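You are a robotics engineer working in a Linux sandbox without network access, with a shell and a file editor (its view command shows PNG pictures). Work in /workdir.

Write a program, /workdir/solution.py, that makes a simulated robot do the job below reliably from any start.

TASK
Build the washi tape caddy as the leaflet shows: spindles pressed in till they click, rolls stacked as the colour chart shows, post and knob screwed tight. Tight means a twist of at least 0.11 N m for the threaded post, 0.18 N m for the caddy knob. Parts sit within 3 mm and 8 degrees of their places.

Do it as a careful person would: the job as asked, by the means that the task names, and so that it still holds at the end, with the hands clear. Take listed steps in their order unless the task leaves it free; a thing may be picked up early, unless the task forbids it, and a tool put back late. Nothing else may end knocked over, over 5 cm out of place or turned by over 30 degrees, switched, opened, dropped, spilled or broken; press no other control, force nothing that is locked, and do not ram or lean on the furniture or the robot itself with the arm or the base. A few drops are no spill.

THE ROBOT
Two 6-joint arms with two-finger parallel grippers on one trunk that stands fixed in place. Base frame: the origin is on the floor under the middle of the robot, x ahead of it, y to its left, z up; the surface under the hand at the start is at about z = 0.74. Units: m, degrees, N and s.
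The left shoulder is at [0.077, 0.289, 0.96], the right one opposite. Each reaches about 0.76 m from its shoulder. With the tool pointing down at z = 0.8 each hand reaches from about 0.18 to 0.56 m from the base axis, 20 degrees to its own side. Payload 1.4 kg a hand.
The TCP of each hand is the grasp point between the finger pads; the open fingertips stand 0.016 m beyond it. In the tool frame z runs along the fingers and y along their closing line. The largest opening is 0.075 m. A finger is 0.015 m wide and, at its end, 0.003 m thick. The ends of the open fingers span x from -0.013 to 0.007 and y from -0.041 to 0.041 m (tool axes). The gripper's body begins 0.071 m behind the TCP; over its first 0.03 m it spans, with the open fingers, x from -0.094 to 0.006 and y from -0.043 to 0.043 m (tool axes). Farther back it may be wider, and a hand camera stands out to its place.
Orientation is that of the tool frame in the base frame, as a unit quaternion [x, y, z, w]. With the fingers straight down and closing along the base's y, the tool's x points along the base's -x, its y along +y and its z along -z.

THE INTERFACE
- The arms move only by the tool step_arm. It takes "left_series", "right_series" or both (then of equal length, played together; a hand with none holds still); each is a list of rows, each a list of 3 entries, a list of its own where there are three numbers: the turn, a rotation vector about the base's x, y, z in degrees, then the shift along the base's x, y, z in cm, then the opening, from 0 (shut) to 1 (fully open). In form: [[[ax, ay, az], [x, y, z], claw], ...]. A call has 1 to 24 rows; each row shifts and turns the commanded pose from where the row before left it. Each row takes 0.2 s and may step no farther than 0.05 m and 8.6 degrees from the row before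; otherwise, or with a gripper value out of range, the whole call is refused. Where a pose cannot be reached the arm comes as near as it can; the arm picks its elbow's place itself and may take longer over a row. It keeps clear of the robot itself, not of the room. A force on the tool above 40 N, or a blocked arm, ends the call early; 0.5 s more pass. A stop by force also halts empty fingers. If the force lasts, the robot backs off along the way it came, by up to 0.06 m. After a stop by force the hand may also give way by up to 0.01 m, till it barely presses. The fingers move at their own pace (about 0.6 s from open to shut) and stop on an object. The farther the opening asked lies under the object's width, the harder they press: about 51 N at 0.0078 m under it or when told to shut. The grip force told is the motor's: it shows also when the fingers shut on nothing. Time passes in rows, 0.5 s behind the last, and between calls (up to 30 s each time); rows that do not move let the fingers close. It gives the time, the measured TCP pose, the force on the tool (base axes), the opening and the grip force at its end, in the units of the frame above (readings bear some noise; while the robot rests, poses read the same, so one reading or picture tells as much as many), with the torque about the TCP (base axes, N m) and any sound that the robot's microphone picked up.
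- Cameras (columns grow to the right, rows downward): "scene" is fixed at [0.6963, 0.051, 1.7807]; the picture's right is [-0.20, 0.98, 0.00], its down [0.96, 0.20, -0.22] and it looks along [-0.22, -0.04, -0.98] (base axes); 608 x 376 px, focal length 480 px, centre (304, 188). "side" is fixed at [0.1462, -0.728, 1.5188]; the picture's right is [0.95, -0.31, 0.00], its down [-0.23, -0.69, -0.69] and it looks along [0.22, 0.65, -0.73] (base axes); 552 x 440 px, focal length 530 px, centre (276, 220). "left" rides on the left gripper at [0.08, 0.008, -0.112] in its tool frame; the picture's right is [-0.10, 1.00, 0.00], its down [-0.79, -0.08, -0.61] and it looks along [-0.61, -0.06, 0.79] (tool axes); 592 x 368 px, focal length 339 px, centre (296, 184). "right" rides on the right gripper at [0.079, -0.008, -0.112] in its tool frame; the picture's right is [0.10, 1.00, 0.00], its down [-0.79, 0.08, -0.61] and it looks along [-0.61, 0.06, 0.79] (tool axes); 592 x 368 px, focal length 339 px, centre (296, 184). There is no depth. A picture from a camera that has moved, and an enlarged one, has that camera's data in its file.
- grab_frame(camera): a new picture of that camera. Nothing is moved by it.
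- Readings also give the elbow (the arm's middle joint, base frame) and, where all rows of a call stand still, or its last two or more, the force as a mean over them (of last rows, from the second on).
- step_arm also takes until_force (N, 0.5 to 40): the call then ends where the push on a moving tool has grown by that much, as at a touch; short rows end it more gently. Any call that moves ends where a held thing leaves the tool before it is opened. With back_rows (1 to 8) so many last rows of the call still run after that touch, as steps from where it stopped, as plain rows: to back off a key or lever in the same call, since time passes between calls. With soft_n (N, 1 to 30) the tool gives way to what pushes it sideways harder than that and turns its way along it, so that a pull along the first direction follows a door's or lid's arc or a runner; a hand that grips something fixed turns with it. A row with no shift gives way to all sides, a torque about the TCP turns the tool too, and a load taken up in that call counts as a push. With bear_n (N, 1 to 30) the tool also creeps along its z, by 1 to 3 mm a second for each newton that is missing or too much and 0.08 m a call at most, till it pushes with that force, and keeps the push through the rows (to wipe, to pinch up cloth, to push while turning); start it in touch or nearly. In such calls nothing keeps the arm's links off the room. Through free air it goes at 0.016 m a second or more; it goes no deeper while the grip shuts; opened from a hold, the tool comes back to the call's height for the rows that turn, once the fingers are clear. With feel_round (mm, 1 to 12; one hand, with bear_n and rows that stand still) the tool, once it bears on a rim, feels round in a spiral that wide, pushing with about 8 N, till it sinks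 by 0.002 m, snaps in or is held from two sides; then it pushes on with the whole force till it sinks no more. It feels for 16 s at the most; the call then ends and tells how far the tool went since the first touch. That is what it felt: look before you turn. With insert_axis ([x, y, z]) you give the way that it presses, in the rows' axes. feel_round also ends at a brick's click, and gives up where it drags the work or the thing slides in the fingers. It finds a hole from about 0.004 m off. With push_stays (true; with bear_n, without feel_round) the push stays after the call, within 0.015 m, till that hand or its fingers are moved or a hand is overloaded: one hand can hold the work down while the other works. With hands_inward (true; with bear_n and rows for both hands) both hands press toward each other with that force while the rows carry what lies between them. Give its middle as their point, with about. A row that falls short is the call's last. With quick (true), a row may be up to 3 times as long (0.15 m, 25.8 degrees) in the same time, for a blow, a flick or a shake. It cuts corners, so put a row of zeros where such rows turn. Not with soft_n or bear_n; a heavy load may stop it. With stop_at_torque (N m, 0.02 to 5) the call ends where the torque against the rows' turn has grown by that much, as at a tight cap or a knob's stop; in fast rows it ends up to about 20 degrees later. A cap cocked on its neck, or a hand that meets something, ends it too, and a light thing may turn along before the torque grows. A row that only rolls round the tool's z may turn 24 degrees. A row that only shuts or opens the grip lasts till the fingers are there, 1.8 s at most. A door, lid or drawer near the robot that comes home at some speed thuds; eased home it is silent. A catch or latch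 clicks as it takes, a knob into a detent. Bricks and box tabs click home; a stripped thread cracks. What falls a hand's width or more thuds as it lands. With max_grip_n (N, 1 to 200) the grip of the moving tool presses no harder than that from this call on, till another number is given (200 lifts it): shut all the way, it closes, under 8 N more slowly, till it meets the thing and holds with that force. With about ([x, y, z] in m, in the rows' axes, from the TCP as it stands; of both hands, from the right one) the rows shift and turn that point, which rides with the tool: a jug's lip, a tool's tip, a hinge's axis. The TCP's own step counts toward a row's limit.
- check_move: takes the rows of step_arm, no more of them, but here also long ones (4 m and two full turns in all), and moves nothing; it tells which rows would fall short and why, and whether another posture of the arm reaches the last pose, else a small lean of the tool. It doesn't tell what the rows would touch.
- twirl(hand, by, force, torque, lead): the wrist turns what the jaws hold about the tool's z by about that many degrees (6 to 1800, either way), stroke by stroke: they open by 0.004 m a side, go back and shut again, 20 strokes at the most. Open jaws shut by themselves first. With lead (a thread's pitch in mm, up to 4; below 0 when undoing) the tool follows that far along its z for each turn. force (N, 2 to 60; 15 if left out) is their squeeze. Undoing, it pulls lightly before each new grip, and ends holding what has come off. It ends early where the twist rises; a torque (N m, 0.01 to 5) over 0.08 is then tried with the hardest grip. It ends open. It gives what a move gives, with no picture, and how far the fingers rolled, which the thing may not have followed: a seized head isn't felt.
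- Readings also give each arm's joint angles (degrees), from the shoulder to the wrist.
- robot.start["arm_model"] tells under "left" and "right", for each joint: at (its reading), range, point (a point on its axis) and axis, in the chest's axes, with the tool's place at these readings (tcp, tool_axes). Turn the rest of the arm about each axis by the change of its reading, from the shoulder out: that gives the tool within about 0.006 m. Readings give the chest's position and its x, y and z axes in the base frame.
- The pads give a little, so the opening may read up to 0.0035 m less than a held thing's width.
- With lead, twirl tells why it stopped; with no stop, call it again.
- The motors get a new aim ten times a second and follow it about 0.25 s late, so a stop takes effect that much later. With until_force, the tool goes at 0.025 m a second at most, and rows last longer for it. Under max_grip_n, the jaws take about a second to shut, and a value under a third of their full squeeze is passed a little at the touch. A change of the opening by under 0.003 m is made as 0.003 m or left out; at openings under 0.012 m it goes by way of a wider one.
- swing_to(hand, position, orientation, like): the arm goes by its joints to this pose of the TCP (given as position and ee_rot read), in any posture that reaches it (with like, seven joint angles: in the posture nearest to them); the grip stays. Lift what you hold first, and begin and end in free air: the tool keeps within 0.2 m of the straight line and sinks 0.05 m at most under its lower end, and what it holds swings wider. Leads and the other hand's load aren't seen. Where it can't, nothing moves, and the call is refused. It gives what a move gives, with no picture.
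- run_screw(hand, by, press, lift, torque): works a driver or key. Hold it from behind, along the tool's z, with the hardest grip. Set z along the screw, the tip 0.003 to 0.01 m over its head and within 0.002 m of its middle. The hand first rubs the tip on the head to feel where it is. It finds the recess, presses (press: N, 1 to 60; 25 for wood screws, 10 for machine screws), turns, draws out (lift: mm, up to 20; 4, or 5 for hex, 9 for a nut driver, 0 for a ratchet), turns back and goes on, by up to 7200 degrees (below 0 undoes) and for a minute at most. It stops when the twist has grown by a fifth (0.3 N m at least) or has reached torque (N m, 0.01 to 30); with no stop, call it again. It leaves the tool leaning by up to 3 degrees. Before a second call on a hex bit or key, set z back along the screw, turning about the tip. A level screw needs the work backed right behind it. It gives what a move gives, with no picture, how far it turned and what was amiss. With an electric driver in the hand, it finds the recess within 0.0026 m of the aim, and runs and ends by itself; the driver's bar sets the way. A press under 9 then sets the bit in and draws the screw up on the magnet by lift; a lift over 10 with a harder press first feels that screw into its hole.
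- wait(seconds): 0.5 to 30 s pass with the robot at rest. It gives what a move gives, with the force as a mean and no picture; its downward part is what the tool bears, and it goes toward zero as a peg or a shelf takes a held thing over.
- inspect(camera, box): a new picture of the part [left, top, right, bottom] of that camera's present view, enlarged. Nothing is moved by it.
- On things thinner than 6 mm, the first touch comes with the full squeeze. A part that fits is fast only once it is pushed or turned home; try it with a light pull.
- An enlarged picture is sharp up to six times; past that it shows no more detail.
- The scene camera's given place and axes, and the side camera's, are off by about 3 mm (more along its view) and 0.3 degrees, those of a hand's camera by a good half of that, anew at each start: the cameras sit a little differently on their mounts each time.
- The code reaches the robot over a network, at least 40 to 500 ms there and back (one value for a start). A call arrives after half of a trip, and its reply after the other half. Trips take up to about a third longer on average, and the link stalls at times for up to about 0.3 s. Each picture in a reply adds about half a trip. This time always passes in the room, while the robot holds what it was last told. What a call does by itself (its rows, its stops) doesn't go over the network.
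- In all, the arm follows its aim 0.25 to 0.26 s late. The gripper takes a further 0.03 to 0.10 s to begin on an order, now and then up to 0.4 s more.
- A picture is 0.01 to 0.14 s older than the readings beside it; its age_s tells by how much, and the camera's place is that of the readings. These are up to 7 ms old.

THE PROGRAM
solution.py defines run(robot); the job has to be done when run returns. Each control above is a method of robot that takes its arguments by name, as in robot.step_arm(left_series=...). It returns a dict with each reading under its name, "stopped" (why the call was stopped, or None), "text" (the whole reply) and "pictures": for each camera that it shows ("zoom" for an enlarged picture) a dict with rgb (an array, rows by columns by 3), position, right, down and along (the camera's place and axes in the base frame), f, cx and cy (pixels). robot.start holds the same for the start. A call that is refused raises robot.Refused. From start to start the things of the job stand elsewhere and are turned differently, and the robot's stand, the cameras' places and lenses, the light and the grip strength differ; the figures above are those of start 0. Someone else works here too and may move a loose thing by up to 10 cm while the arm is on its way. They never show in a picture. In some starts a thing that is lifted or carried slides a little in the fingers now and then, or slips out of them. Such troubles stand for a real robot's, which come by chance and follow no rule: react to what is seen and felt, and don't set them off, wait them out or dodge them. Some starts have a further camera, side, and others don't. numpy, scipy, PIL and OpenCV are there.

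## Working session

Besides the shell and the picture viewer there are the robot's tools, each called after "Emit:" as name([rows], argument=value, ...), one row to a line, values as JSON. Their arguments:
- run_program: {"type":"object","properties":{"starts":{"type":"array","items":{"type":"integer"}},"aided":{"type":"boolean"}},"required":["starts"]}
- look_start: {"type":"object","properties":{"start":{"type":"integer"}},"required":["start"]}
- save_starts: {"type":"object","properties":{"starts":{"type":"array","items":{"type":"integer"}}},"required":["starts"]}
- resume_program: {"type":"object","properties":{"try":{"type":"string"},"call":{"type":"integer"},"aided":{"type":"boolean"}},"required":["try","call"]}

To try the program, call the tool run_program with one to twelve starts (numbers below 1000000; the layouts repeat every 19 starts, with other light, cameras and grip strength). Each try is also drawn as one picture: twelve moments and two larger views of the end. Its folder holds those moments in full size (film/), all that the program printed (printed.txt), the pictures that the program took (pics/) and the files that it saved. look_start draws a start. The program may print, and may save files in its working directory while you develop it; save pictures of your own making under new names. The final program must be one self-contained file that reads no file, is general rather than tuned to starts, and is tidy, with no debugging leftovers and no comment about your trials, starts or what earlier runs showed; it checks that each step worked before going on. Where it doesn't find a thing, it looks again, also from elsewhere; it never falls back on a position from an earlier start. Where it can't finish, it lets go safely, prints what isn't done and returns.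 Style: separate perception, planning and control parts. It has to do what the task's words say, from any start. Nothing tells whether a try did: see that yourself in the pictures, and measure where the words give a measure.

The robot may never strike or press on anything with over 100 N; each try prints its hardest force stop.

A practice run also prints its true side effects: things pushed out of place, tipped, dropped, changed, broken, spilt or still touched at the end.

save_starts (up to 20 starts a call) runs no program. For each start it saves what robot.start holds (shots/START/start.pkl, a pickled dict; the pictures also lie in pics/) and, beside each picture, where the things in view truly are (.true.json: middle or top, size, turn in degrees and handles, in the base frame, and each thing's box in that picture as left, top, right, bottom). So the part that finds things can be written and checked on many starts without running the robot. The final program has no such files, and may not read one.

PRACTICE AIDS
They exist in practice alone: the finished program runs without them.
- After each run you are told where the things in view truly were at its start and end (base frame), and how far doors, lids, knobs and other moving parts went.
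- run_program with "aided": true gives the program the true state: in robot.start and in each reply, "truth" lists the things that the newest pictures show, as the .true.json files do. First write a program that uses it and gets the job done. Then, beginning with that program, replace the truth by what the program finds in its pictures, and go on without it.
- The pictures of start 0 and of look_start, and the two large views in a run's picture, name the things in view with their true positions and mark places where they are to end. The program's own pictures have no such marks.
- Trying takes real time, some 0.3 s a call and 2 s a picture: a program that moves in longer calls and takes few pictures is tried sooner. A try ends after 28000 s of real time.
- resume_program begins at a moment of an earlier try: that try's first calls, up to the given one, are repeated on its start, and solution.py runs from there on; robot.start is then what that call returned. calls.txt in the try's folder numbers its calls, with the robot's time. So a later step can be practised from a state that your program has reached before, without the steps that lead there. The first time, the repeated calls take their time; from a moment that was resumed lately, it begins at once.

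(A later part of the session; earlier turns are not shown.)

```bash
cd /workdir && cat src/50_plan.py
```

```text
# ======================================================================================
# PLANNING
# ======================================================================================

class Step:
    """One step of the leaflet: a part and its seat on the base.

    On its way down the part has to find a peg or a hole at each of the entries. They, and the
    height clear at which it is free of everything, are in MM above the seat. It finds them from
    as far aside as its play, and then sinks past them by more than its bite. It counts as home
    where it is seen within the tolerance of its seat.
    """

    HOVER = 20 * MM
    PLAY = {POST: 1.2 * MM, SPINDLE: 1.2 * MM, ROLL: 4.5 * MM, PLATE: 1.6 * MM, KNOB: 1.2 * MM}
    TOLERANCE = {POST: 1.5 * MM, SPINDLE: 2.5 * MM, ROLL: 2.5 * MM, PLATE: 2.0 * MM, KNOB: 2.0 * MM}

    def __init__(self, name, shape, seat, entries, clear=None, colour=None):
        self.name, self.shape, self.seat, self.colour = name, shape, frame(seat), colour
        self.entries, self.clear = np.array(entries) * MM, (clear or entries[0]) * MM
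        self.lift, self.play, self.tolerance = self.clear + self.HOVER, self.PLAY[shape], self.TOLERANCE[shape]
        self.bite = -0.5 * MM if shape is KNOB else 1.5 * MM
        self.part, self.fastened, self.failures = None, False, []


def leaflet_steps(chart):
    sockets = {stack: heading(angle) * SOCKET_RADIUS for stack, angle in SOCKETS.items()}
    steps = [Step("post", POST, np.zeros(3), [9.5])]
    steps += [Step(f"{stack} spindle", SPINDLE, socket, [10]) for stack, socket in sockets.items()]
    steps += [Step(f"{colour} roll", ROLL, socket + Z * level * ROLL_HEIGHT, [66 - 15 * level], 74 - 15 * level, colour)
              for stack, socket in sockets.items() for level, colour in enumerate(chart[stack])]
    return steps + [Step("plate", PLATE, Z * POST_HEIGHT, [16, 8]),
                    Step("knob", KNOB, Z * (POST_HEIGHT + PLATE.thickness), [8])]


def room(balls, obstacles):
    """The least gap between the things about and each set of balls (x, y, z, radius).

    The surfaces that parts rest on count as a little farther: fingertips have to go near them.
    """
    flat = balls.reshape(-1, 4)
    gaps = np.minimum(flat[:, 2] - flat[:, 3] - TABLE_HEIGHT + 2 * MM, 0.03)
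    for part in obstacles:
        near = np.flatnonzero(((flat[:, :3] - part.middle) ** 2).sum(1) < (part.shape.extent + 0.03 + flat[:, 3]) ** 2)
        if len(near):
            allowance = 2 * MM * (part.shape in (MAT, CHART, BASE)) - 6 * MM * (part.shape in (BENCH, LEAFLET))
            gaps[near] = np.minimum(gaps[near], part.gap(flat[near, :3]) - flat[near, 3] + allowance)
    return gaps.reshape(balls.shape[:-1]).min(-1)


def placed(poses, balls):
    """Balls in the tool's frame, at each of the tool's poses."""
    points = balls[:, :3] @ np.swapaxes(poses[..., :3, :3], -1, -2) + poses[..., None, :3, 3]
    return np.concatenate([points, np.broadcast_to(balls[:, 3:], points.shape[:-1] + (1,))], -1)


def bench_room(poses, balls):
    """The least gap between the robot's bench and some balls, at each of the tool's poses."""
    balls = placed(poses, balls)
    return (ROBOT_BENCH.gap(balls[..., :3]) - balls[..., 3]).min(-1)


def raised(poses, height):
    return shifted(poses, Z * height)


def spins(angles):
    """Turns about z, as poses."""
    return np.array([frame(rotation=turn(Z * angle)) for angle in angles])


class Grasps:
    """The ways to hold a shape, as poses of the tool in the shape's frame.

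    Each may be turned about the shape's axis by any of the turns, which changes nothing
    for the shape.
    """

    def __init__(self, shape, width, squeeze, points, pad, leans, floor=-100, turns=36, slides=(0,), push=0):
        """points: (x, z, cost) on the shape, which meet the fingers at the tool's z = pad; all in MM.

        The fingertips stay above the height floor of the shape. It may be let go short of its
        seat by any of the slides, and at its seat the hand must be able to press with push (N).
        """
        self.width, self.squeeze, self.push, self.screws = width * MM, squeeze, push, shape in (POST, KNOB)
        self.turns, self.slides = spins(np.arange(turns) * 2 * np.pi / turns), np.array(slides) * MM
        tips = np.array([(-7, 0, 16), (5.5, 0, 16)]) * MM
        holds, costs = [], []
        for (x, z, cost), lean in itertools.product(points, leans):
            hold = frame(np.array([x, 0, z]) * MM, tool_turn(0, lean * DEG)) @ frame(np.array([1, 0, -pad]) * MM)
            hold = raised(hold, max(floor * MM - apply(hold, tips)[:, 2].min(), 0))
            if (shape.gap(apply(hold, Gripper.BULK[:, :3])) - Gripper.BULK[:, 3]).min() > 0:
                holds.append(frame(rotation=turn(Z * np.pi * (x < 0))) @ hold)
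                costs.append(cost + abs(lean) / 100 + 0.6 * (push > 0 and abs(lean) > 50))
        self.holds, self.costs = np.array(holds), np.array(costs)


ALL_ROUND = [*range(-135, -44, 10), *range(0, 76, 5), *range(85, 136, 10)]
GRASPS = {
    ROLL: Grasps(ROLL, 40, 15, [(0, 9, 0), (0, 12.5, 0.6)], 9, range(-30, 56, 5), floor=2, slides=(0, 14, 28)),
    SPINDLE: Grasps(SPINDLE, 23, 45, [(0, 44, 0.1), (0, 54, 0.6), (0, 33, 0), (0, 22, 0.5)], 9, ALL_ROUND, push=22),
    POST: Grasps(POST, 20, 45, [(0, 48, 0), (0, 34, 0.4)], 10, ALL_ROUND, push=10),
    KNOB: Grasps(KNOB, 32, 30, [(0, 22, 0)], 7, ALL_ROUND, push=10),
    PLATE: Grasps(PLATE, 32, 30, [(32, 4, 0), (-32, 4, 0), (43, 4, 0.4), (-43, 4, 0.4)], 10, range(-30, 56, 5),
                  floor=-2.5, turns=3),
}


class Stances:
    """The poses from which one arm can hold a part where it is, and what each costs."""

    LEAST_SLACK, LEAST_ROOM, EASY = 2.5 * DEG, 3 * MM, 2.5

    def __init__(self, calibration, part, obstacles, lift, margin, holds=None, turns=None, push=0, screens=()):
        """The hand comes down by lift, its fingers open by margin on each side of the part.

        It has to clear the robot's bench both truly and by its readings, which the robot itself goes by.
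        Before it comes down, its camera should see the part past the screens.
        """
        grasps = GRASPS[part.shape]
        holds, turns = grasps.holds if holds is None else holds, grasps.turns if turns is None else turns
        self.poses = part.pose @ turns[None] @ holds[:, None]
        self.costs, self.surcharges = np.full(self.poses.shape[:2], np.inf), np.zeros(len(holds))
        usable = np.flatnonzero((abs(self.poses[..., 2, 1]) < 0.45) & (self.poses[..., 2, 2] < -0.2))
        poses = self.poses.reshape(-1, 4, 4)[usable]
        lifted = shifted(poses, Z * (lift - turns[usable % len(turns), 2:3, 3]))
        postures = [calibration.joints(poses), calibration.joints(lifted)]
        if push:
            postures.append(postures[0] + calibration.linkage.wind_up(postures[0], push))
        slack = np.min([calibration.slack(joints) for joints in postures], axis=0)
        reached = slack > self.LEAST_SLACK
        usable, poses, slack = usable[reached], poses[reached], slack[reached]
        if len(usable):
            obstacles = [other for other in obstacles if length(other.middle - part.middle) < 0.33 + other.shape.extent]
            balls, wrist = Gripper.balls(grasps.width + 2 * margin), calibration.links(postures[0][reached])[:, -5:]
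            gaps = np.minimum(room(placed(poses, balls), obstacles), room(wrist, obstacles) - 6 * MM)
            if ROBOT_BENCH.gap(part.middle) < 0.25:
                for tool in (lifted[reached], *(calibration.linkage.tool(joints[reached]) for joints in postures[:2])):
                    gaps = np.minimum(gaps, bench_room(tool, balls) - 6 * MM)
            cramped = np.minimum(1.5 * np.exp(-(gaps - self.LEAST_ROOM) / (2.5 * MM)), 1000)
            self.costs.flat[usable] = cramped + 3 * np.exp(-slack / (6 * DEG)) + (poses[:, 2, 1] / 0.3) ** 2
            for spot, screen in itertools.product(thinned(part.face, 5), screens):
                self.costs.flat[usable] += 0.6 * screen.hides(lifted[reached, :3] @ Linkage.CAMERA, spot)
            self.costs += turns[:, 2, 3] / (10 * MM)

    @property
    def best(self):
        """For each hold, the cost of its best turn."""
        return self.costs.min(1) + self.surcharges

    def pose(self, hold):
        return self.poses[hold, self.costs[hold].argmin()]


class Transfer:
    """How one hand takes a part on: the tool's pose at the part, and what it all costs.

    stop is a pose on the mat where the part has to be laid down first, or None.
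    """

    def __init__(self, hand, pick, cost, stop=None):
        self.hand, self.pick, self.cost, self.stop = hand, pick, cost, stop


class Planner:
    """Chooses hands, grasps and ways among the things of a scene."""

    PICK_LIFT, PICK_MARGIN, PLACE_MARGIN = 45 * MM, 6 * MM, 3 * MM
    FAIR_COST, RELAY_COST, WORST_COST = 5.0, 1.5, 40.0
    SIDE_LIMIT = 0.63

    def __init__(self, scene, calibrations):
        self.scene, self.calibrations = scene, calibrations
        self.fixtures, self.lookouts, self.idlers, self.watchers = [ROBOT_BENCH], {}, {}, {}

    @property
    def base(self):
        return self.scene.the(BASE).pose

    def take_stock(self):
        """Notes what stays on the table for good."""
        self.fixtures = [ROBOT_BENCH, leaflet_behind(self.scene.the(MAT))]
        self.fixtures += [Part(POST_PIN, post.pose) for post in self.scene.all(POST)]
        self.fixtures += [Part(PLATE_RISER, plate.pose) for plate in self.scene.all(PLATE)]
        self.choose_lookouts()

    def choose_lookouts(self):
        """Notes where each arm waits and watches while the other works."""
        for hand, other in zip(HANDS, HANDS[::-1]):
            linkage = self.calibrations[hand].linkage
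            self.lookouts[hand] = joints = self.lookout(hand, self.base[:3, 3] + Z * 0.1)
            balls = np.r_[linkage.balls(joints), placed(linkage.tool(joints), Gripper.balls(0.05)[::3])]
            self.idlers[other] = Part(Cluster(balls + [0, 0, 0, 0.04]), np.eye(4))
            self.watchers[other] = (linkage.tool(joints) @ linkage.CAMERA)[:3]

    def obstacles(self, *but):
        return [part for part in self.scene.parts if part not in but] + self.fixtures

    # ---- Grasps

    def picks(self, hand, part, pose, holds=None):
        """The stances for taking a part up from a pose, or for laying it down there."""
        obstacles, part = self.obstacles(part), part.at(pose)
        screens = [other for other in obstacles if other.shape in (BENCH, POST, SPINDLE)
                   and other.middle[2] > part.middle[2] + 15 * MM and other.gap(part.middle[None])[0] < 0.12]
        return Stances(self.calibrations[hand], part, obstacles + [self.idlers[hand]],
                       self.PICK_LIFT, self.PICK_MARGIN, holds, screens=screens)

    def places(self, hand, part, step, holds=None):
        """The stances for putting a part on its seat."""
        grasps = GRASPS[part.shape]
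        releases = np.concatenate([raised(grasps.turns, slide) for slide in grasps.slides
                                   if slide == 0 or slide < step.entries[-1] - 7 * MM])
        stances = Stances(self.calibrations[hand], part.at(self.base @ step.seat), self.obstacles(part), step.lift,
                          self.PLACE_MARGIN, holds, releases, grasps.push)
        if grasps.screws:
            stances.surcharges = np.maximum(30 / ((stances.costs < Stances.EASY).sum(1) + 0.5) - 2, 0)
        return stances

    def release(self, hand, part, step, grip):
        """The part's pose for letting it go from a grip, and its cost.

        If may be, the other hand's camera has it in sight, and looks across the way that the hand's own does.
        """
        grasps, stances = GRASPS[part.shape], self.places(hand, part, step, inverse(grip)[None])
        cost, watcher = stances.best[0], self.watchers[hand]
        skin = apply(grip, part.shape.skin(12 * MM))
        for k, pose in enumerate(stances.poses[0]):
            if not grasps.screws and stances.costs[0, k] < self.WORST_COST:
                own, side = unit((np.array([pose[:3] @ Linkage.CAMERA, watcher]) - pose[:3, 3])[:, :2])
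                hidden = Gripper(pose, grasps.width).hides(apply(pose, skin), watcher).mean()
                stances.costs[0, k] += 1.5 * hidden + 0.8 * (own @ side) ** 2 * (part.shape is SPINDLE)
        note("place", stances.best[0], "lean", angle_between(stances.pose(0)[:3, 2], -Z) / DEG)
        return stances.pose(0) @ grip, cost

    def hold_costs(self, hand, step):
        """What each hold costs in itself; more if it is like one that has failed again at this step."""
        grasps = GRASPS[step.shape]
        leans = np.arccos(-grasps.holds[:, 2, 2])
        return grasps.costs + sum(2.5 * (abs(leans - np.arccos(-hold[2, 2])) < 12 * DEG) + 0.5
                                  for failed, hold in step.failures[1:] if failed == hand)

    def choose(self, parts, step):
        """The part that is easiest to bring to the step's seat, and its next move."""
        for relay in (False, True):
            part, transfer = min(((part, self.transfer(part, step, relay)) for part in parts), key=lambda pair: pair[1].cost)
            if transfer.cost < self.FAIR_COST:
                break
        return part, transfer

    def transfer(self, part, step, relay):
        """The next move of a part: to its seat, or with relay to a place from which it can get there."""
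        costs = {hand: self.hold_costs(hand, step) for hand in HANDS}
        picks = {hand: self.picks(hand, part, part.pose) for hand in HANDS}
        places = {hand: self.places(hand, part, step) for hand in HANDS}

        def cheapest(first, second):
            totals = {hand: first[hand].best + second[hand].best + costs[hand] for hand in HANDS}
            hand = min(HANDS, key=lambda hand: totals[hand].min())
            return Transfer(hand, first[hand].pose(totals[hand].argmin()), totals[hand].min())

        direct = best = cheapest(picks, places)
        least = sum(min((ends[hand].best + costs[hand]).min() for hand in HANDS) for ends in (picks, places))
        for stop in self.stops(part) if relay else ():
            between = {hand: self.picks(hand, part, stop) for hand in HANDS}
            there, onward = cheapest(picks, between), cheapest(between, places)
            cost = max(there.cost, onward.cost) + self.RELAY_COST
            if cost < best.cost and onward.cost < max(self.FAIR_COST, direct.cost / 2):
                best = Transfer(there.hand, there.pick, cost, stop)
            if best.cost < max(self.FAIR_COST, least):
                break
        return best

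    def regrip(self, part, step):
        """How to take hold of a part that stands on its seat but isn't home."""
        places = {hand: self.places(hand, part, step) for hand in HANDS}
        totals = {hand: places[hand].best + self.hold_costs(hand, step) for hand in HANDS}
        hand = min(HANDS, key=lambda hand: totals[hand].min())
        pick = places[hand].pose(totals[hand].argmin())
        hold = GRASPS[part.shape].holds[totals[hand].argmin()]
        return Transfer(hand, shifted(pick, part.pose[:3, 3] - (pick @ inverse(hold))[:3, 3]), totals[hand].min())

    def stroke(self, hand, part, hold, sweep):
        """The angles from its present pose through which a hand can turn an upright part clockwise, by up to sweep."""
        angles = np.arange(200, -161, -4) * DEG
        costs = Stances(self.calibrations[hand], part, self.obstacles(part), 12 * MM, self.PICK_MARGIN,
                        hold[None], spins(angles), GRASPS[part.shape].push).costs[0]
        near = (costs + abs(angles) / (20 * DEG)).argmin()
        blocked = np.r_[-1, np.flatnonzero(costs > min(max(Stances.EASY, costs[near] + 0.5), self.WORST_COST)), len(angles)]
        angles = angles[blocked[blocked <= near].max() + 1:blocked[blocked >= near].min()]
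        spare = max(len(angles) - int(sweep / (4 * DEG)), 0) // 2
        return angles[spare:len(angles) - spare]

    def landing(self, hand, part, grip, stops):
        """The tool's pose for laying a held part down at one of the stops, and that stop; None if there is none.

        Where the grip doesn't let the part lie flat, it is let go just above the stop, or leaning on one end.
        """
        for rise, tilt in ((0, 0), (8, 0), (0, 30), (0, 60), (0, 85), (20, 0), (35, 0), (50, 0)):
            options = []
            for stop in stops:
                foot = apply(stop, Z * part.shape.cylinders[:, 3].min())
                pose = twist(np.r_[np.cross(stop[:3, 2], Z) * tilt * DEG, Z * rise * MM], foot) @ stop
                options.append((self.picks(hand, part, pose, inverse(grip)[None]), stop))
                if options[-1][0].best[0] < Stances.EASY:
                    break
            options = [option for option in options if option[0].best[0] < self.WORST_COST]
            if options:
                stances, stop = min(options, key=lambda option: option[0].best[0])
                note("set down", part.name, stop[:3, 3], stances.best[0], rise, tilt)
                return stances.pose(0), stop
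        return None

    def stops(self, part):
        """Poses in which a part may be set down on the mat, the roomiest first."""
        mat, shape = self.scene.the(MAT), part.shape
        others = [other for other in self.obstacles(part) if other.shape not in (MAT, CHART)]
        spots = np.array([(x, y, mat.pose[2, 3] + 8 * MM)
                          for x in np.arange(0.27, 0.6, 0.015) for y in np.arange(-0.3, 0.301, 0.015)])
        gaps = np.min([other.gap(spots) for other in others], axis=0)
        rim = np.min(MAT.size[:2] / 2 - abs(apply(inverse(mat.pose), spots)[:, :2]), axis=1)
        merits = np.minimum(gaps - shape.extent, 0.03) - 0.1 * np.linalg.norm(spots[:, :2] - [0.4, 0], axis=1)
        merits[(gaps < 0.6 * shape.extent + 8 * MM) | (rim < 0.5 * shape.extent + 6 * MM)] = -np.inf
        lying = shape is SPINDLE or (shape is POST and part.axis[2] < 0.5)
        for _ in range(10):
            spot = spots[merits.argmax()]
            if np.isfinite(merits.max()):
                ways = (90, 12) if lying else (0, 4, 120) if shape is PLATE else (0,)
                for pose in resting_poses(shape, *ways):
                    pose = shifted(pose, np.r_[spot[:2], mat.pose[2, 3] - TopView.LEVEL])
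                    skin = apply(pose, shape.skin(6 * MM))
                    if min(other.gap(skin).min() for other in others) > 8 * MM:
                        yield pose
            merits[np.linalg.norm(spots - spot, axis=1) < 0.05] = -np.inf

    # ---- Ways

    def hover(self, part, pick, lift):
        """Where a hand stops over a pick to look at the part: farther out if the robot's bench would hide it."""
        poses = [shifted(pick, Z * lift + X * out * MM) for out in (0, 15, 30, 45)]
        return next((pose for pose in poses if exposure(part, pose[:3] @ Linkage.CAMERA, [ROBOT_BENCH]) > 0.7), poses[-1])

    def way_out(self, hand, pose, height):
        """Where open fingers go to leave an upright part: upwards, and to or fro as far as the arm needs."""
        calibration, back = self.calibrations[hand], np.cross(Z, pose[:3, 1])
        back *= np.sign(back @ (calibration.linkage.origin - pose[:3, 3]))
        poses = np.array([shifted(pose, height * (up * Z + share * back))
                          for up in (1, 0.6, 0.3) for share in (0, 0.25, -0.25, 0.5, -0.5, 0.8)])
        joints = calibration.joints(poses)
        gaps = np.minimum(*(bench_room(tool, Gripper.balls(0.055)) for tool in (poses, calibration.linkage.tool(joints))))
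        return poses[(np.minimum(calibration.slack(joints), Stances.LEAST_SLACK) + 10 * np.minimum(gaps, 6 * MM)).argmax()]

    def route(self, hand, start, goal, balls, obstacles):
        """Joint readings from start to goal: straight where there is room, else in an arch."""
        calibration, share = self.calibrations[hand], np.linspace(0, 1, 81)[:, None]
        linkage, routes = calibration.linkage, []
        low = np.minimum(linkage.LOWEST + 3 * DEG, np.minimum(start, goal))
        high = np.maximum(linkage.HIGHEST - 3 * DEG, np.maximum(start, goal))
        arches = [(rise, way) for rise in (6, 12, 19, 28, 40)
                  for way in ((0, -1, 0, 0.5, 0, 0), (0, -1.6, 1, 0.5, 0, 0), (0, 0, -1.6, 0.8, 0, 0))]
        for rise, way in [(0, np.zeros(6)), *arches]:
            eased = share * share * (3 - 2 * share)
            joints = start + eased * (goal - start) + np.sin(np.pi * share).clip(0) ** 0.8 * rise * DEG * np.array(way)
            joints = np.clip(joints, low, high)
            poses = calibration.stand @ linkage.tool(joints[::2] + calibration.offsets)
            gaps = np.min([room(placed(poses, balls), obstacles), room(calibration.links(joints[::2]), obstacles),
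                           bench_room(linkage.tool(joints[::2]), balls) + 12 * MM,
                           self.SIDE_LIMIT - abs(poses[:, 1, 3]), linkage.camera_gap(joints[::2]) + 22 * MM], axis=0)
            gone = np.r_[0, np.cumsum(np.linalg.norm(np.diff(poses[:, :3, 3], axis=0), axis=1))]
            needed = np.minimum(np.minimum(gaps[0] + 0.25 * gone, gaps[-1] + 0.25 * (gone[-1] - gone)), 27 * MM) - 2 * MM
            routes.append(((gaps - needed).min(), joints))
            note("  route", len(routes), routes[-1][0] / MM, gaps.min() / MM) if len(routes) == 16 and max(r[0] for r in routes) < 0 and not note("  TIGHT", max(r[0] for r in routes) / MM, gaps[0] / MM, gaps[-1] / MM) else None
            if routes[-1][0] >= 0:
                break
        return max(routes, key=lambda route: route[0])[1]

    # ---- Places to look from

    def parking(self, hand):
        """Joint readings at which the arm is out of the scene camera's way."""
        linkage = self.calibrations[hand].linkage
        yaw = 95 * DEG * np.sign(linkage.origin[1])
        return linkage.joints(frame(np.r_[(linkage.origin + 0.17 * heading(yaw))[:2], 1.0], tool_turn(yaw, 0)))

    def lookout(self, hand, target):
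        """Joint readings at which the hand's camera watches a place from the arm's own side."""
        calibration = self.calibrations[hand]
        side, poses = np.sign(calibration.linkage.origin[1]), []
        for x, z in itertools.product(np.arange(0.2, 0.52, 0.03), (1.0, 1.04)):
            eye = np.array([x, side * np.clip(side * target[1] + 0.48, 0.44, 0.55), z])
            sight = target - eye
            lean = angle_between(sight, -Z) - 30 * DEG
            rotation = tool_turn(bearing(sight), lean)
            poses.append(frame(eye - rotation @ calibration.camera[:3, 3], rotation))
        poses = np.array(poses)
        joints = calibration.joints(poses)
        merits = np.minimum(calibration.slack(joints), 12 * DEG) + 0.2 * poses[:, 0, 3]
        return joints[merits.argmax()]

    def overviews(self, hand, heights):
        """Joint readings at which the hand's camera looks down on the table, the tool's poses, and where it looks."""
        calibration = self.calibrations[hand]
        side = np.sign(calibration.linkage.origin[1])
        grid = itertools.product(np.arange(0.25, self.base[0, 3] + 0.04, 0.05), np.arange(-0.14, 0.43, 0.08), heights,
                                 np.arange(-150, 151, 30) * DEG, np.arange(-30, 51, 20) * DEG)
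        poses = np.array([frame((x, side * y, z), tool_turn(yaw, lean)) for x, y, z, yaw, lean in grid])
        joints = calibration.linkage.joints(poses)
        eyes, sights = poses[:, :3] @ np.r_[calibration.camera[:3, 3], 1], poses[:, :3, :3] @ [-0.4, 0, 0.92]
        hits = eyes + sights * (self.base[2, 3] - eyes[:, 2:]) / np.minimum(sights[:, 2:], -0.01)
        usable = (calibration.linkage.slack(joints) > 10 * DEG) & (sights[:, 2] < -0.3) & (eyes[:, 0] < self.base[0, 3] + 0.1)
        return joints[usable], poses[usable], hits[usable]

    def calibration_stances(self, hand, count):
        """Joint readings, as unlike as may be, at which the hand's camera sees the parts from above."""
        joints, _, hits = self.overviews(hand, (0.92, 0.96))
        joints = joints[(abs(hits[:, 0] - self.base[0, 3] + 0.05) < 0.15) & (abs(hits[:, 1] - self.base[1, 3]) < 0.3)]
        scaled = joints / [1, 0.7, 0.7, 0.7, 0.8, 1.4]
        chosen = [np.linalg.norm(scaled - scaled.mean(0), axis=1).argmin()]
        while len(chosen) < count:
            chosen.append(np.linalg.norm(scaled[:, None] - scaled[chosen], axis=2).min(1).argmax())
        return joints[chosen]

    def search_stances(self, hints):
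        """Hands and joint readings, one after the other, that show the most of what is not yet seen of the table.

        The places of the hints count most, and the mat, where the scene camera misses little, least.
        """
        spots = Search.grid(0.03)
        needs = np.where(self.scene.ground(spots) > TABLE_HEIGHT, 0.4, 1.0) * np.where(spots[:, 0] < 0.3, 2, 1)
        for hint in hints:
            needs += 12 * (np.linalg.norm(spots - hint, axis=1) < 0.07)
        stances, sights = [], []
        for hand in HANDS:
            joints, poses, _ = (thinned(values, 500) for values in self.overviews(hand, (0.96, 1.02)))
            for stance, pose in zip(joints, self.calibrations[hand].true(poses)):
                stances.append((hand, stance))
                sights.append(self.sight(pose @ self.calibrations[hand].camera, spots))
        while True:
            best = (np.array(sights) @ needs).argmax()
            needs = needs * (1 - 0.9 * sights[best])
            yield stances[best]

    def sight(self, camera, spots):
        """How well a hand's camera at a pose shows some spots, from 0 to 1. The fingers fill the picture's lower middle."""
        local = apply(inverse(camera), spots)
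        across, down = (local[:, :2] / np.maximum(local[:, 2:], 1e-3)).T
        free = (abs(across) < 0.72) & (down > -0.45) & (down < np.clip(1.2 * abs(across) - 0.5, -0.17, 0.1))
        free &= ~ROBOT_BENCH.hides(spots, camera[:3, 3])
        return free * np.interp(np.linalg.norm(local, axis=1), (0.42, 0.52), (1, 0))
```

```bash
cd /workdir && cat src/60_arm.py src/25_linkage.py; cat runs/020_start40/notes.txt | head -40
```

```text
# ======================================================================================
# CONTROL
# ======================================================================================

class Mishap(Exception):
    """Something went otherwise than planned; the step may be tried anew."""


class Blocked(Mishap):
    """An arm was stopped on its way."""


class Link:
    """The robot, and the last thing that it told."""

    def __init__(self, robot):
        self.robot, self.reply, self.lenses = robot, robot.start, robot.start["pictures"]
        self.clicked = False

    def step_arm(self, **arguments):
        """Plays rows, and tells why they ended early, if they did."""
        try:
            self.reply = self.robot.step_arm(**arguments)
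        except self.robot.Refused as refusal:
            return str(refusal)
        self.clicked |= any(sound in str(self.reply.get("heard")) for sound in ("click", "snap"))
        return self.reply["stopped"] or ("out of reach" if "out of reach" in self.reply["text"] else None)

    def picture(self, camera, pose=None, points=None):
        """A new picture; enlarged round the points, if any are given, for a camera at that pose."""
        if points is not None:
            whole = View(self.lenses[camera], pose)
            pixels = whole.project(points).clip(0, whole.size)
            low, high = pixels.min(0), pixels.max(0)
            size = whole.size * max(((high - low) / whole.size).max(), 1 / 6)
            if size[0] < 0.85 * whole.size[0]:
                return self.enlarged(camera, np.clip((low + high - size) / 2, 0, whole.size - size), size)
        return self.robot.grab_frame(camera=camera)["pictures"][camera]

    def enlarged(self, camera, corner, size):
        box = np.r_[corner, corner + size - 1e-6].tolist()
        return self.robot.inspect(camera=camera, box=box)["pictures"]["zoom"]

    def scene_views(self, region):
        """The scene camera's view of a region of the table, in tiles of about a millimetre a pixel."""
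        whole = View(self.lenses["scene"])
        corners = np.array([(x, y, TopView.LEVEL) for x, y in itertools.product(*np.transpose(region))])
        pixels = whole.project(corners).clip(0, whole.size)
        zoom = np.clip(np.ceil(whole.local(corners.mean(0))[2] / whole.focal / (0.9 * MM)), 1, 6)
        size, low, high = whole.size / zoom, pixels.min(0), pixels.max(0)
        counts = np.clip(np.ceil((high - low) / size - 0.1), 1, zoom).astype(int)
        first = np.clip(np.round((low + high - counts * size) / 2 * zoom) / zoom, 0, whole.size - counts * size)
        return [View(self.enlarged("scene", first + size * index, size)) for index in np.ndindex(*counts)]


class Arm:
    """Moves one arm by true poses.

    drift is the error that its calibration leaves where it now is. The joints are soft: to stand
    at the readings that are wanted they aim beyond them by lag, and farther still to press.
    While it holds a part, grip is that part's pose in the tool's frame.
    """

    PACE, TURN_PACE, MOST_ROWS, LEAST_ELBOW, TOUCH = 0.045, 8.2 * DEG, 24, 27 * DEG, 6.5

    def __init__(self, link, hand):
        self.link, self.hand = link, hand
        shoulder = link.reply["arm_model"][hand]["point"][0]
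        self.linkage = Linkage(np.array(link.reply["chest position"]) + [*shoulder[:2], 0])
        self.calibration = Calibration(self.linkage, inverse(self.read) @ View.told_pose(link.lenses[hand]))
        self.drift, self.anchored = np.eye(4), False
        self.wanted, self.aim, self.lag = self.joints, self.joints, np.zeros(6)
        self.rows, self.asked = [], self.opening
        self.held, self.grip = None, None

    def told(self, name):
        return self.link.reply[f"{self.hand}_{name}"]

    @property
    def read(self):
        return frame(self.told("position"), Rotation.from_quat(self.told("ee_rot")).as_matrix())

    @property
    def joints(self):
        return self.linkage.joints(self.read)

    @property
    def pose(self):
        return self.drift @ self.calibration.true(self.read)

    @property
    def opening(self):
        return self.told("grip_width")

    @property
    def touching(self):
        return self.told("wrist_force")[2] > self.TOUCH

    @property
    def gripper(self):
        return Gripper(self.pose, self.opening)

    @property
    def links(self):
        return Part(Cluster(self.calibration.links(self.joints)), np.eye(4))

    def spans(self, shape):
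        """Whether the fingers stand as they do round that shape."""
        return -4.5 * MM < self.opening - GRASPS[shape].width < 2 * MM

    def joints_at(self, poses):
        """The joint readings for some poses; short of them where the elbow would be all but straight."""
        joints = self.calibration.joints(inverse(self.drift) @ poses)
        return joints + np.maximum(self.LEAST_ELBOW - joints[..., 2:3], 0) * [0, -0.49, 1, -0.51, 0, 0]

    def look(self, points=None):
        """A view through the hand's camera, enlarged round the points."""
        picture = self.link.picture(self.hand, self.pose @ self.calibration.camera, points)
        return View(picture, self.pose @ self.calibration.camera)

    def path(self, *goals):
        """Joint readings that go straight from pose to pose."""
        poses = [self.drift @ self.calibration.true(self.linkage.tool(self.wanted))]
        for goal in goals:
            step, last = difference(goal, poses[-1]), poses[-1]
            poses += [stepped(last, share * step) for share in np.linspace(0.2, 1, 5)]
        return self.joints_at(np.array(poses))

    def queue(self, step=np.zeros(6)):
        """Adds a row to those that will be played next; with no step it is a pause."""
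        claw = float(np.clip(self.asked / Gripper.FULL_OPENING, 0, 1))
        self.rows.append([(step[:3] / DEG).tolist(), (step[3:] * 100).tolist(), claw])

    def lead(self, joints, pace=PACE, push=0.0, ease=0.25, turn_pace=TURN_PACE):
        """Queues rows along a path of joint readings, slower at its ends, that press down with push (N)."""
        aims = joints + self.lag + self.linkage.wind_up(joints, push)
        aims[:, 3:] = aims[:, 3:].clip(Linkage.LOWEST[3:] + 0.3 * DEG, Linkage.HIGHEST[3:] - 0.3 * DEG)
        aims = np.r_[[self.aim], aims]
        poses = self.linkage.tool(aims)
        turns = Rotation.from_matrix(poses[1:, :3, :3] @ np.swapaxes(poses[:-1, :3, :3], 1, 2)).magnitude()
        shifts = np.linalg.norm(np.diff(poses[:, :3, 3], axis=0), axis=1)
        effort = np.r_[0, np.cumsum(np.maximum(shifts / pace, turns / turn_pace) + 1e-9)]
        share = np.linspace(0, 1, 2 + int((1 + ease) * effort[-1]))
        share -= ease * np.sin(2 * np.pi * share) / (2 * np.pi)
        poses = self.linkage.tool(np.transpose([np.interp(share * effort[-1], effort, joint) for joint in aims.T]))
        for last, pose in zip(poses, poses[1:]):
            self.queue(difference(pose, last))
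        self.wanted, self.aim = joints[-1], aims[-1]

    def play(self, **options):
        """Plays the queued rows, and tells why they ended early, if they did."""
        rows, self.rows, stopped = self.rows, [], None
        while rows and not stopped:
            stopped = self.link.step_arm(**{f"{self.hand}_series": rows[:self.MOST_ROWS]}, **options)
            rows = rows[self.MOST_ROWS:]
        if stopped:
            self.wanted = self.aim = self.joints
        if self.held:
            self.held.pose = self.pose @ self.grip
        return stopped

    def finish(self, **options):
        """Plays the queued rows to their end."""
        self.queue()
        stopped = self.play(**options)
        if self.held and (not self.spans(self.held.shape) or "left the tool" in str(stopped)):
            raise Mishap(f"the {self.held.name} has slipped out")
        if stopped:
            raise Blocked(f"the {self.hand} arm was stopped: {stopped}")

    def follow(self, joints, pace=PACE):
        """Goes along a path of joint readings that ends in free air; where it is blocked it goes a little way back."""
        self.lead(joints, pace)
        try:
            self.finish()
        except Blocked:
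            reached = np.linalg.norm(joints - self.joints, axis=1).argmin()
            self.lead(joints[max(reached - len(joints) // 5, 0):reached + 1][::-1], pace)
            self.play()
            raise
        if not self.touching:
            self.wanted, self.lag = self.joints, self.aim - self.joints

    def move(self, *goals, pace=PACE):
        """Goes straight from pose to pose, and ends in free air."""
        self.follow(self.path(*goals), pace)

    def bear(self, *goals, pace=0.008, push=0.0):
        """Goes straight from pose to pose, and may end in touch."""
        self.lead(self.path(*goals), pace, push)
        self.finish()

    def settle(self, goal, tolerance):
        """Makes up what the soft joints leave a move short of its goal, unless the fingertips are down already."""
        for _ in range(3):
            miss = difference(goal, self.pose)
            if miss[5] < -8 * MM:
                raise Mishap(f"the {self.hand} hand has met something")
            if self.touching or max(length(miss[3:]), 0.05 * length(miss[:3])) < tolerance:
                break
            self.move(stepped(self.pose, 0.8 * miss))
        self.ease()

    def ease(self):
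        """Rises till the hand no longer presses on what is under it."""
        for _ in range(3):
            if self.touching:
                self.bear(raised(self.pose, 0.8 * MM))

    def open(self, width):
        self.asked, self.held = width, None
        self.queue()
        self.play()

    def shut(self, squeeze):
        self.asked = 0.0
        self.queue()
        self.finish(max_grip_n=squeeze)


def tool_turn(yaw, lean):
    """The tool's rotation with its fingers leaning from straight down towards the bearing yaw."""
    return turn(Z * yaw) @ turn(Y * (np.pi - lean))


class Linkage:
    """One arm. Its joints are yaw, shoulder, elbow, wrist pitch, wrist side and roll."""

    SHOULDER_OUT, UPPER_ARM, FOREARM, WRIST, HAND, SIDESTEP = 0.02, 0.264, 0.2522, 0.074, 0.166, 0.044
    MOTOR_OUT, THICKNESS = 0.065, 0.048
    CRANK = 13.75 * DEG
    LOWEST = np.array([-140, -60, 36, -88, -88, -118]) * DEG
    HIGHEST = np.array([140, 115, 175, 88, 88, 118]) * DEG
    STIFFNESS = np.array([350, 340, 250, 17, 11, 10])  # N m per radian
    CAMERA, CAMERA_ROOM = np.array([0.08, 0, -0.112, 1]), 0.09

    def __init__(self, origin):
        self.origin = np.asarray(origin, float)

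    def joints(self, poses):
        """The joint angles for tool poses; the arm is stretched out straight where it is too short."""
        x, z = poses[..., :3, 0], poses[..., :3, 2]
        wrist = poses[..., :3, 3] - self.HAND * z - self.SIDESTEP * x - self.origin
        yaw = np.arctan2(wrist[..., 1], wrist[..., 0])
        outward = around(yaw)
        side = np.arcsin(np.clip((z * np.cross(Z, outward)).sum(-1), -1, 1))
        pitch = np.arctan2((z * outward).sum(-1), z[..., 2]) % (2 * np.pi)
        out = (wrist * outward).sum(-1) - self.SHOULDER_OUT - self.WRIST * np.sin(pitch)
        up = wrist[..., 2] - self.WRIST * np.cos(pitch)
        a, b = self.UPPER_ARM, self.FOREARM
        cosine = (out ** 2 + up ** 2 - a * a - b * b) / (2 * a * b)
        bend = np.arccos(np.clip(cosine, -1, 1))
        shoulder = np.arctan2(out, up) - np.arctan2(b * np.sin(bend), a + b * np.cos(bend))
        elbow = bend + self.CRANK
        unrolled = np.cos(pitch)[..., None] * outward - np.sin(pitch)[..., None] * Z
        roll = np.arctan2((x * np.cross(z, unrolled)).sum(-1), (x * unrolled).sum(-1))
        return np.stack([yaw, shoulder, elbow, pitch - shoulder - elbow, side, roll], -1)

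    def bones(self, joints):
        """The places of the shoulder, the elbow and the two wrist joints."""
        yaw, shoulder, elbow, pitch = np.moveaxis(joints, -1, 0)[:4]
        outward = around(yaw)
        points = [self.origin + self.SHOULDER_OUT * outward]
        for size, slope in ((self.UPPER_ARM, shoulder), (self.FOREARM, shoulder + elbow - self.CRANK),
                            (self.WRIST, shoulder + elbow + pitch)):
            points.append(points[-1] + size * (np.sin(slope)[..., None] * outward + np.cos(slope)[..., None] * Z))
        return np.stack(points, -2)

    def balls(self, joints):
        """Balls that outline the links, from the shoulder to the motor that stands out from the wrist."""
        bones, pitch = self.bones(joints), joints[..., 1:4].sum(-1, keepdims=True)
        points = [bones[..., k, :] + share * (bones[..., k + 1, :] - bones[..., k, :])
                  for k, count in enumerate((6, 6, 2)) for share in np.arange(1, count + 1) / count]
        motor = points[-1] + self.MOTOR_OUT * (np.sin(pitch) * Z - np.cos(pitch) * around(joints[..., 0]))
        points = np.stack([*points, motor], -2)
        return np.concatenate([points, np.full(points.shape[:-1] + (1,), self.THICKNESS)], -1)

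    def tool(self, joints):
        """The tool poses at joint angles."""
        outward = around(joints[..., 0])
        pitch, side, roll = joints[..., 1:4].sum(-1, keepdims=True), joints[..., 4:5], joints[..., 5:6]
        z = np.cos(side) * (np.sin(pitch) * outward + np.cos(pitch) * Z) + np.sin(side) * np.cross(Z, outward)
        unrolled = np.cos(pitch) * outward - np.sin(pitch) * Z
        x = np.cos(roll) * unrolled + np.sin(roll) * np.cross(z, unrolled)
        poses = np.zeros(joints.shape[:-1] + (4, 4))
        position = self.bones(joints)[..., 3, :] + self.HAND * z + self.SIDESTEP * x
        poses[..., :3, :] = np.stack([x, np.cross(z, x), z, position], -1)
        poses[..., 3, 3] = 1
        return poses

    def wind_up(self, joints, push):
        """How far past these angles the soft joints have to aim for the pads to press down with push (N)."""
        nudges = 1e-4 * np.eye(7, 6, -1)
        heights = self.tool(joints[..., None, :] + nudges)[..., 2, :] @ [0, 0, 9 * MM, 1]
        return push * (heights[..., :1] - heights[..., 1:]) / 1e-4 / self.STIFFNESS

    def camera_gap(self, joints):
        """How much nearer to the upper arm the hand's camera may come."""
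        shoulder, elbow = np.moveaxis(self.bones(joints), -2, 0)[:2]
        camera, upper = self.tool(joints)[..., :3, :] @ self.CAMERA - shoulder, unit(elbow - shoulder)
        along = np.clip((camera * upper).sum(-1, keepdims=True), 0, self.UPPER_ARM)
        return np.linalg.norm(camera - along * upper, axis=-1) - self.CAMERA_ROOM

    def slack(self, joints):
        """The angle that is left to the nearest limit; below zero past it or out of reach."""
        limits = np.minimum(joints - self.LOWEST, self.HIGHEST - joints).min(-1)
        return np.minimum(limits, self.camera_gap(joints) / 0.15)


[352]   anchor right sup=0.58/283 d=[0.02 0.48 0.01 1.65 1.96 2.71] sd=[0.1  0.12 0.12 0.19 0.12 0.05]
[355] shut 0.0218 40.3 [ 0.18  0.22 -0.24  0.53 -0.51 -0.58]
   [358] None ['heard: snap']
```

```bash
cd /workdir && cat runs/020_start40/printed.txt | head -60; cat x_6.py; cat runs/020_start40/calls.txt | tail -40 | cut -c1-200
```

```text
held [0. 0. 0. 0. 0. 0.] [-5.3, -2.8, 1.7] 0.0218 None
push 5 [-0.25  0.02 -0.02 -0.52 -0.09 -2.64] [0.6, 1.1, 5.8] 0.0218 None
push 10 [-0.66  0.06 -0.01  0.5  -0.22 -4.43] [3.3, 1.9, 10.0] 0.0218 None
push 15 [-0.82  0.59  0.14 -1.93 -0.36 -8.35] [-4.2, -2.0, 13.1] 0.0218 snap
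push 20 [ -1.08   1.55   0.08  -3.14  -1.24 -12.1 ] [-6.7, -2.2, 22.5] 0.0218 None
push 25 [ -1.27   2.09   0.06  -4.39  -1.52 -17.11] [-2.5, 0.2, 23.9] 0.0218 None
eased [-0.27 -0.26 -0.71  1.18 -0.94 -1.32] [-0.9, 0.3, 1.1] 0.0218 None
tilt x 3 [ 1.27  0.01  0.53  0.53 -2.74 -3.36] [9.3, 4.3, 3.8] 0.0218 None
   rest [ 1.19  0.12  0.47  0.34 -2.83 -3.78] [5.8, 3.8, 4.7] 0.0218 None
tilt x 6 [ 3.7   0.12  0.95  1.02 -6.09 -2.57] [4.2, 2.7, 6.0] 0.0218 None
   rest [ 3.7   0.12  0.95  1.02 -6.19 -2.57] [4.0, 3.5, 5.8] 0.0218 None
tilt x 0 [-0.09  0.56  0.47 -0.75  0.61 -4.65] [-5.8, -3.4, 6.0] 0.0218 None
   rest [-0.09  0.56  0.47 -0.75  0.61 -4.65] [-5.8, -3.1, 6.5] 0.0218 None
tilt x -3 [-1.92  0.58 -0.69 -0.2   2.99 -4.07] [-2.1, -1.8, 6.3] 0.0218 None
   rest [-1.92  0.58 -0.69 -0.19  2.99 -4.17] [-2.3, -2.4, 5.4] 0.0218 None
tilt x -6 [-4.34 -0.42 -1.08  0.77  6.27 -2.13] [-1.1, -2.5, 6.5] 0.0218 None
   rest [-4.34 -0.42 -1.08  0.77  6.27 -2.03] [-2.4, -3.5, 7.5] 0.0218 None
tilt x 0 [-0.4   0.01 -0.66  0.97 -0.13 -4.88] [-5.3, -3.0, 4.6] 0.0218 None
   rest [-0.4   0.01 -0.66  1.16 -0.44 -4.67] [0.2, 0.1, 3.6] 0.0218 None
tilt y 3 [ 0.    3.8  -0.17  1.18  0.42 -4.7 ] [6.5, 3.6, 5.6] 0.0218 None
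   rest [ 0.07  3.53 -0.11  1.49  0.73 -4.35] [6.6, 2.5, 6.9] 0.0218 None
tilt y 6 [ 0.6   4.91  0.16  1.21 -0.66 -3.44] [7.3, 2.2, 3.5] 0.0218 None
   rest [ 0.6   4.91  0.16  1.3  -0.56 -3.24] [6.0, 1.6, 3.3] 0.0218 None
tilt y 0 [ 0.75 -4.05 -0.45 10.86  3.93 15.06] [-7.7, -3.3, 9.9] 0.0218 None
   rest [-0.24  0.25 -0.44 -0.68  0.32 -4.92] [-12.0, -5.1, 3.6] 0.0218 None
tilt y -3 [-0.22 -2.75  0.52 -1.95  1.88 -5.39] [6.1, 2.6, 3.4] 0.0218 None
   rest [-0.22 -2.75  0.52 -1.95  1.98 -5.29] [6.0, 1.4, 2.2] 0.0218 None
tilt y -6 [-0.13 -5.85  1.1  -4.03  3.74 -5.14] [6.8, 2.9, 2.4] 0.0218 None
   rest [-0.12 -5.75  1.1  -4.22  3.94 -5.25] [7.3, 3.3, 3.3] 0.0218 None
tilt y 0 [-0.37  0.67 -0.14 -1.2   1.43 -4.26] [7.0, 5.0, 4.9] 0.0216 None
   rest [-0.37  0.67 -0.14 -1.28  1.33 -4.66] [0.9, 1.6, 6.0] 0.0216 None
push 10 [-0.21  0.96  0.1  -2.3   1.26 -6.69] [-0.3, 2.5, 10.5] 0.0216 None
push 20 [ -0.64   1.92   0.33  -5.93   0.45 -13.59] [-5.7, -0.3, 21.0] 0.0216 None
pull 2 [-0.15  0.44 -0.11 -0.76  0.72 -1.89] [-0.9, 0.1, -3.5] 0.0216 None
pull 4 [-0.11 -0.79 -0.85  2.3  -0.26  4.56] [3.6, 1.4, -2.8] 0.0216 None
pull 6 [ 0.18 -2.01 -0.89  5.11 -0.12  9.97] [5.1, 2.6, -4.0] 0.0216 None
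pull 9 [ 0.85 -3.97 -1.49 10.5   0.84 20.18] [-9.4, -5.1, -3.4] 0.0216 None
back [-0.36  0.67 -0.39 -1.33 -1.27 -2.75] [2.0, 1.7, -0.4] 0.0216 None
calls 395 cpu 2
def experiment(robot):
    J = load('/workdir/runs/018_start40/ck_5.pkl'); B = J.bench; H = J.hands; P = B.planner
    step = leaflet_steps({k: [] for k in SOCKETS})[1]
    part = B.assembly[2]
    def tell(tag, arm, home):
        print(tag, dif(arm.pose, home), arm.told('wrist_force'), round(arm.opening, 4), B.link.reply.get('heard'))
    step.part = part
    arm = H.regrasp(step); home = arm.pose; tell('held', arm, home)
    for push in (5, 10, 15, 20, 25):
        arm.bear(home, push=push, pace=0.012); tell(f'push {push}', arm, home)
    arm.bear(home, pace=0.012); tell('eased', arm, home)
    for axis, name in ((X, 'x'), (Y, 'y')):
        for angle in (3, 6, 0, -3, -6, 0):
            arm.bear(twist(np.r_[axis * angle * DEG, 0, 0, 0], part.pose[:3, 3]) @ home, pace=0.004, push=6); arm.queue(); arm.queue(); tell(f'tilt {name} {angle}', arm, home); arm.play(); tell('   rest', arm, home)
    for push in (10, 20):
        arm.bear(home, push=push, pace=0.012); tell(f'push {push}', arm, home)
    arm.bear(home, pace=0.012)
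    for pull in (2, 4, 6, 9):
        arm.bear(home, push=-pull, pace=0.012); tell(f'pull {pull}', arm, home)
    arm.bear(home, pace=0.012); tell('back', arm, home)
    H.let_go(arm, P.way_out(arm.hand, home, 35 * MM), 6 * MM)
356 753.5 s step_arm
357 755.1 s step_arm
358 756.7 s step_arm
359 758.3 s step_arm
360 759.9 s step_arm
361 763.0 s step_arm
362 765.8 s step_arm
363 767.0 s step_arm
364 768.4 s step_arm
365 769.5 s step_arm
366 771.1 s step_arm
367 772.2 s step_arm
368 773.6 s step_arm
369 774.8 s step_arm
370 776.2 s step_arm
371 777.3 s step_arm
372 778.9 s step_arm
373 780.1 s step_arm
374 781.4 s step_arm
375 782.6 s step_arm
376 784.2 s step_arm
377 785.4 s step_arm
378 786.7 s step_arm
379 787.9 s step_arm
380 789.3 s step_arm
381 790.4 s step_arm
382 791.8 s step_arm
383 793.0 s step_arm
384 794.6 s step_arm
385 795.8 s step_arm
386 797.2 s step_arm
387 799.2 s step_arm
388 801.9 s step_arm
389 803.1 s step_arm
390 804.3 s step_arm
391 805.5 s step_arm
392 806.8 s step_arm
393 808.6 s step_arm
394 809.8 s step_arm
395 811.4 s step_arm
```

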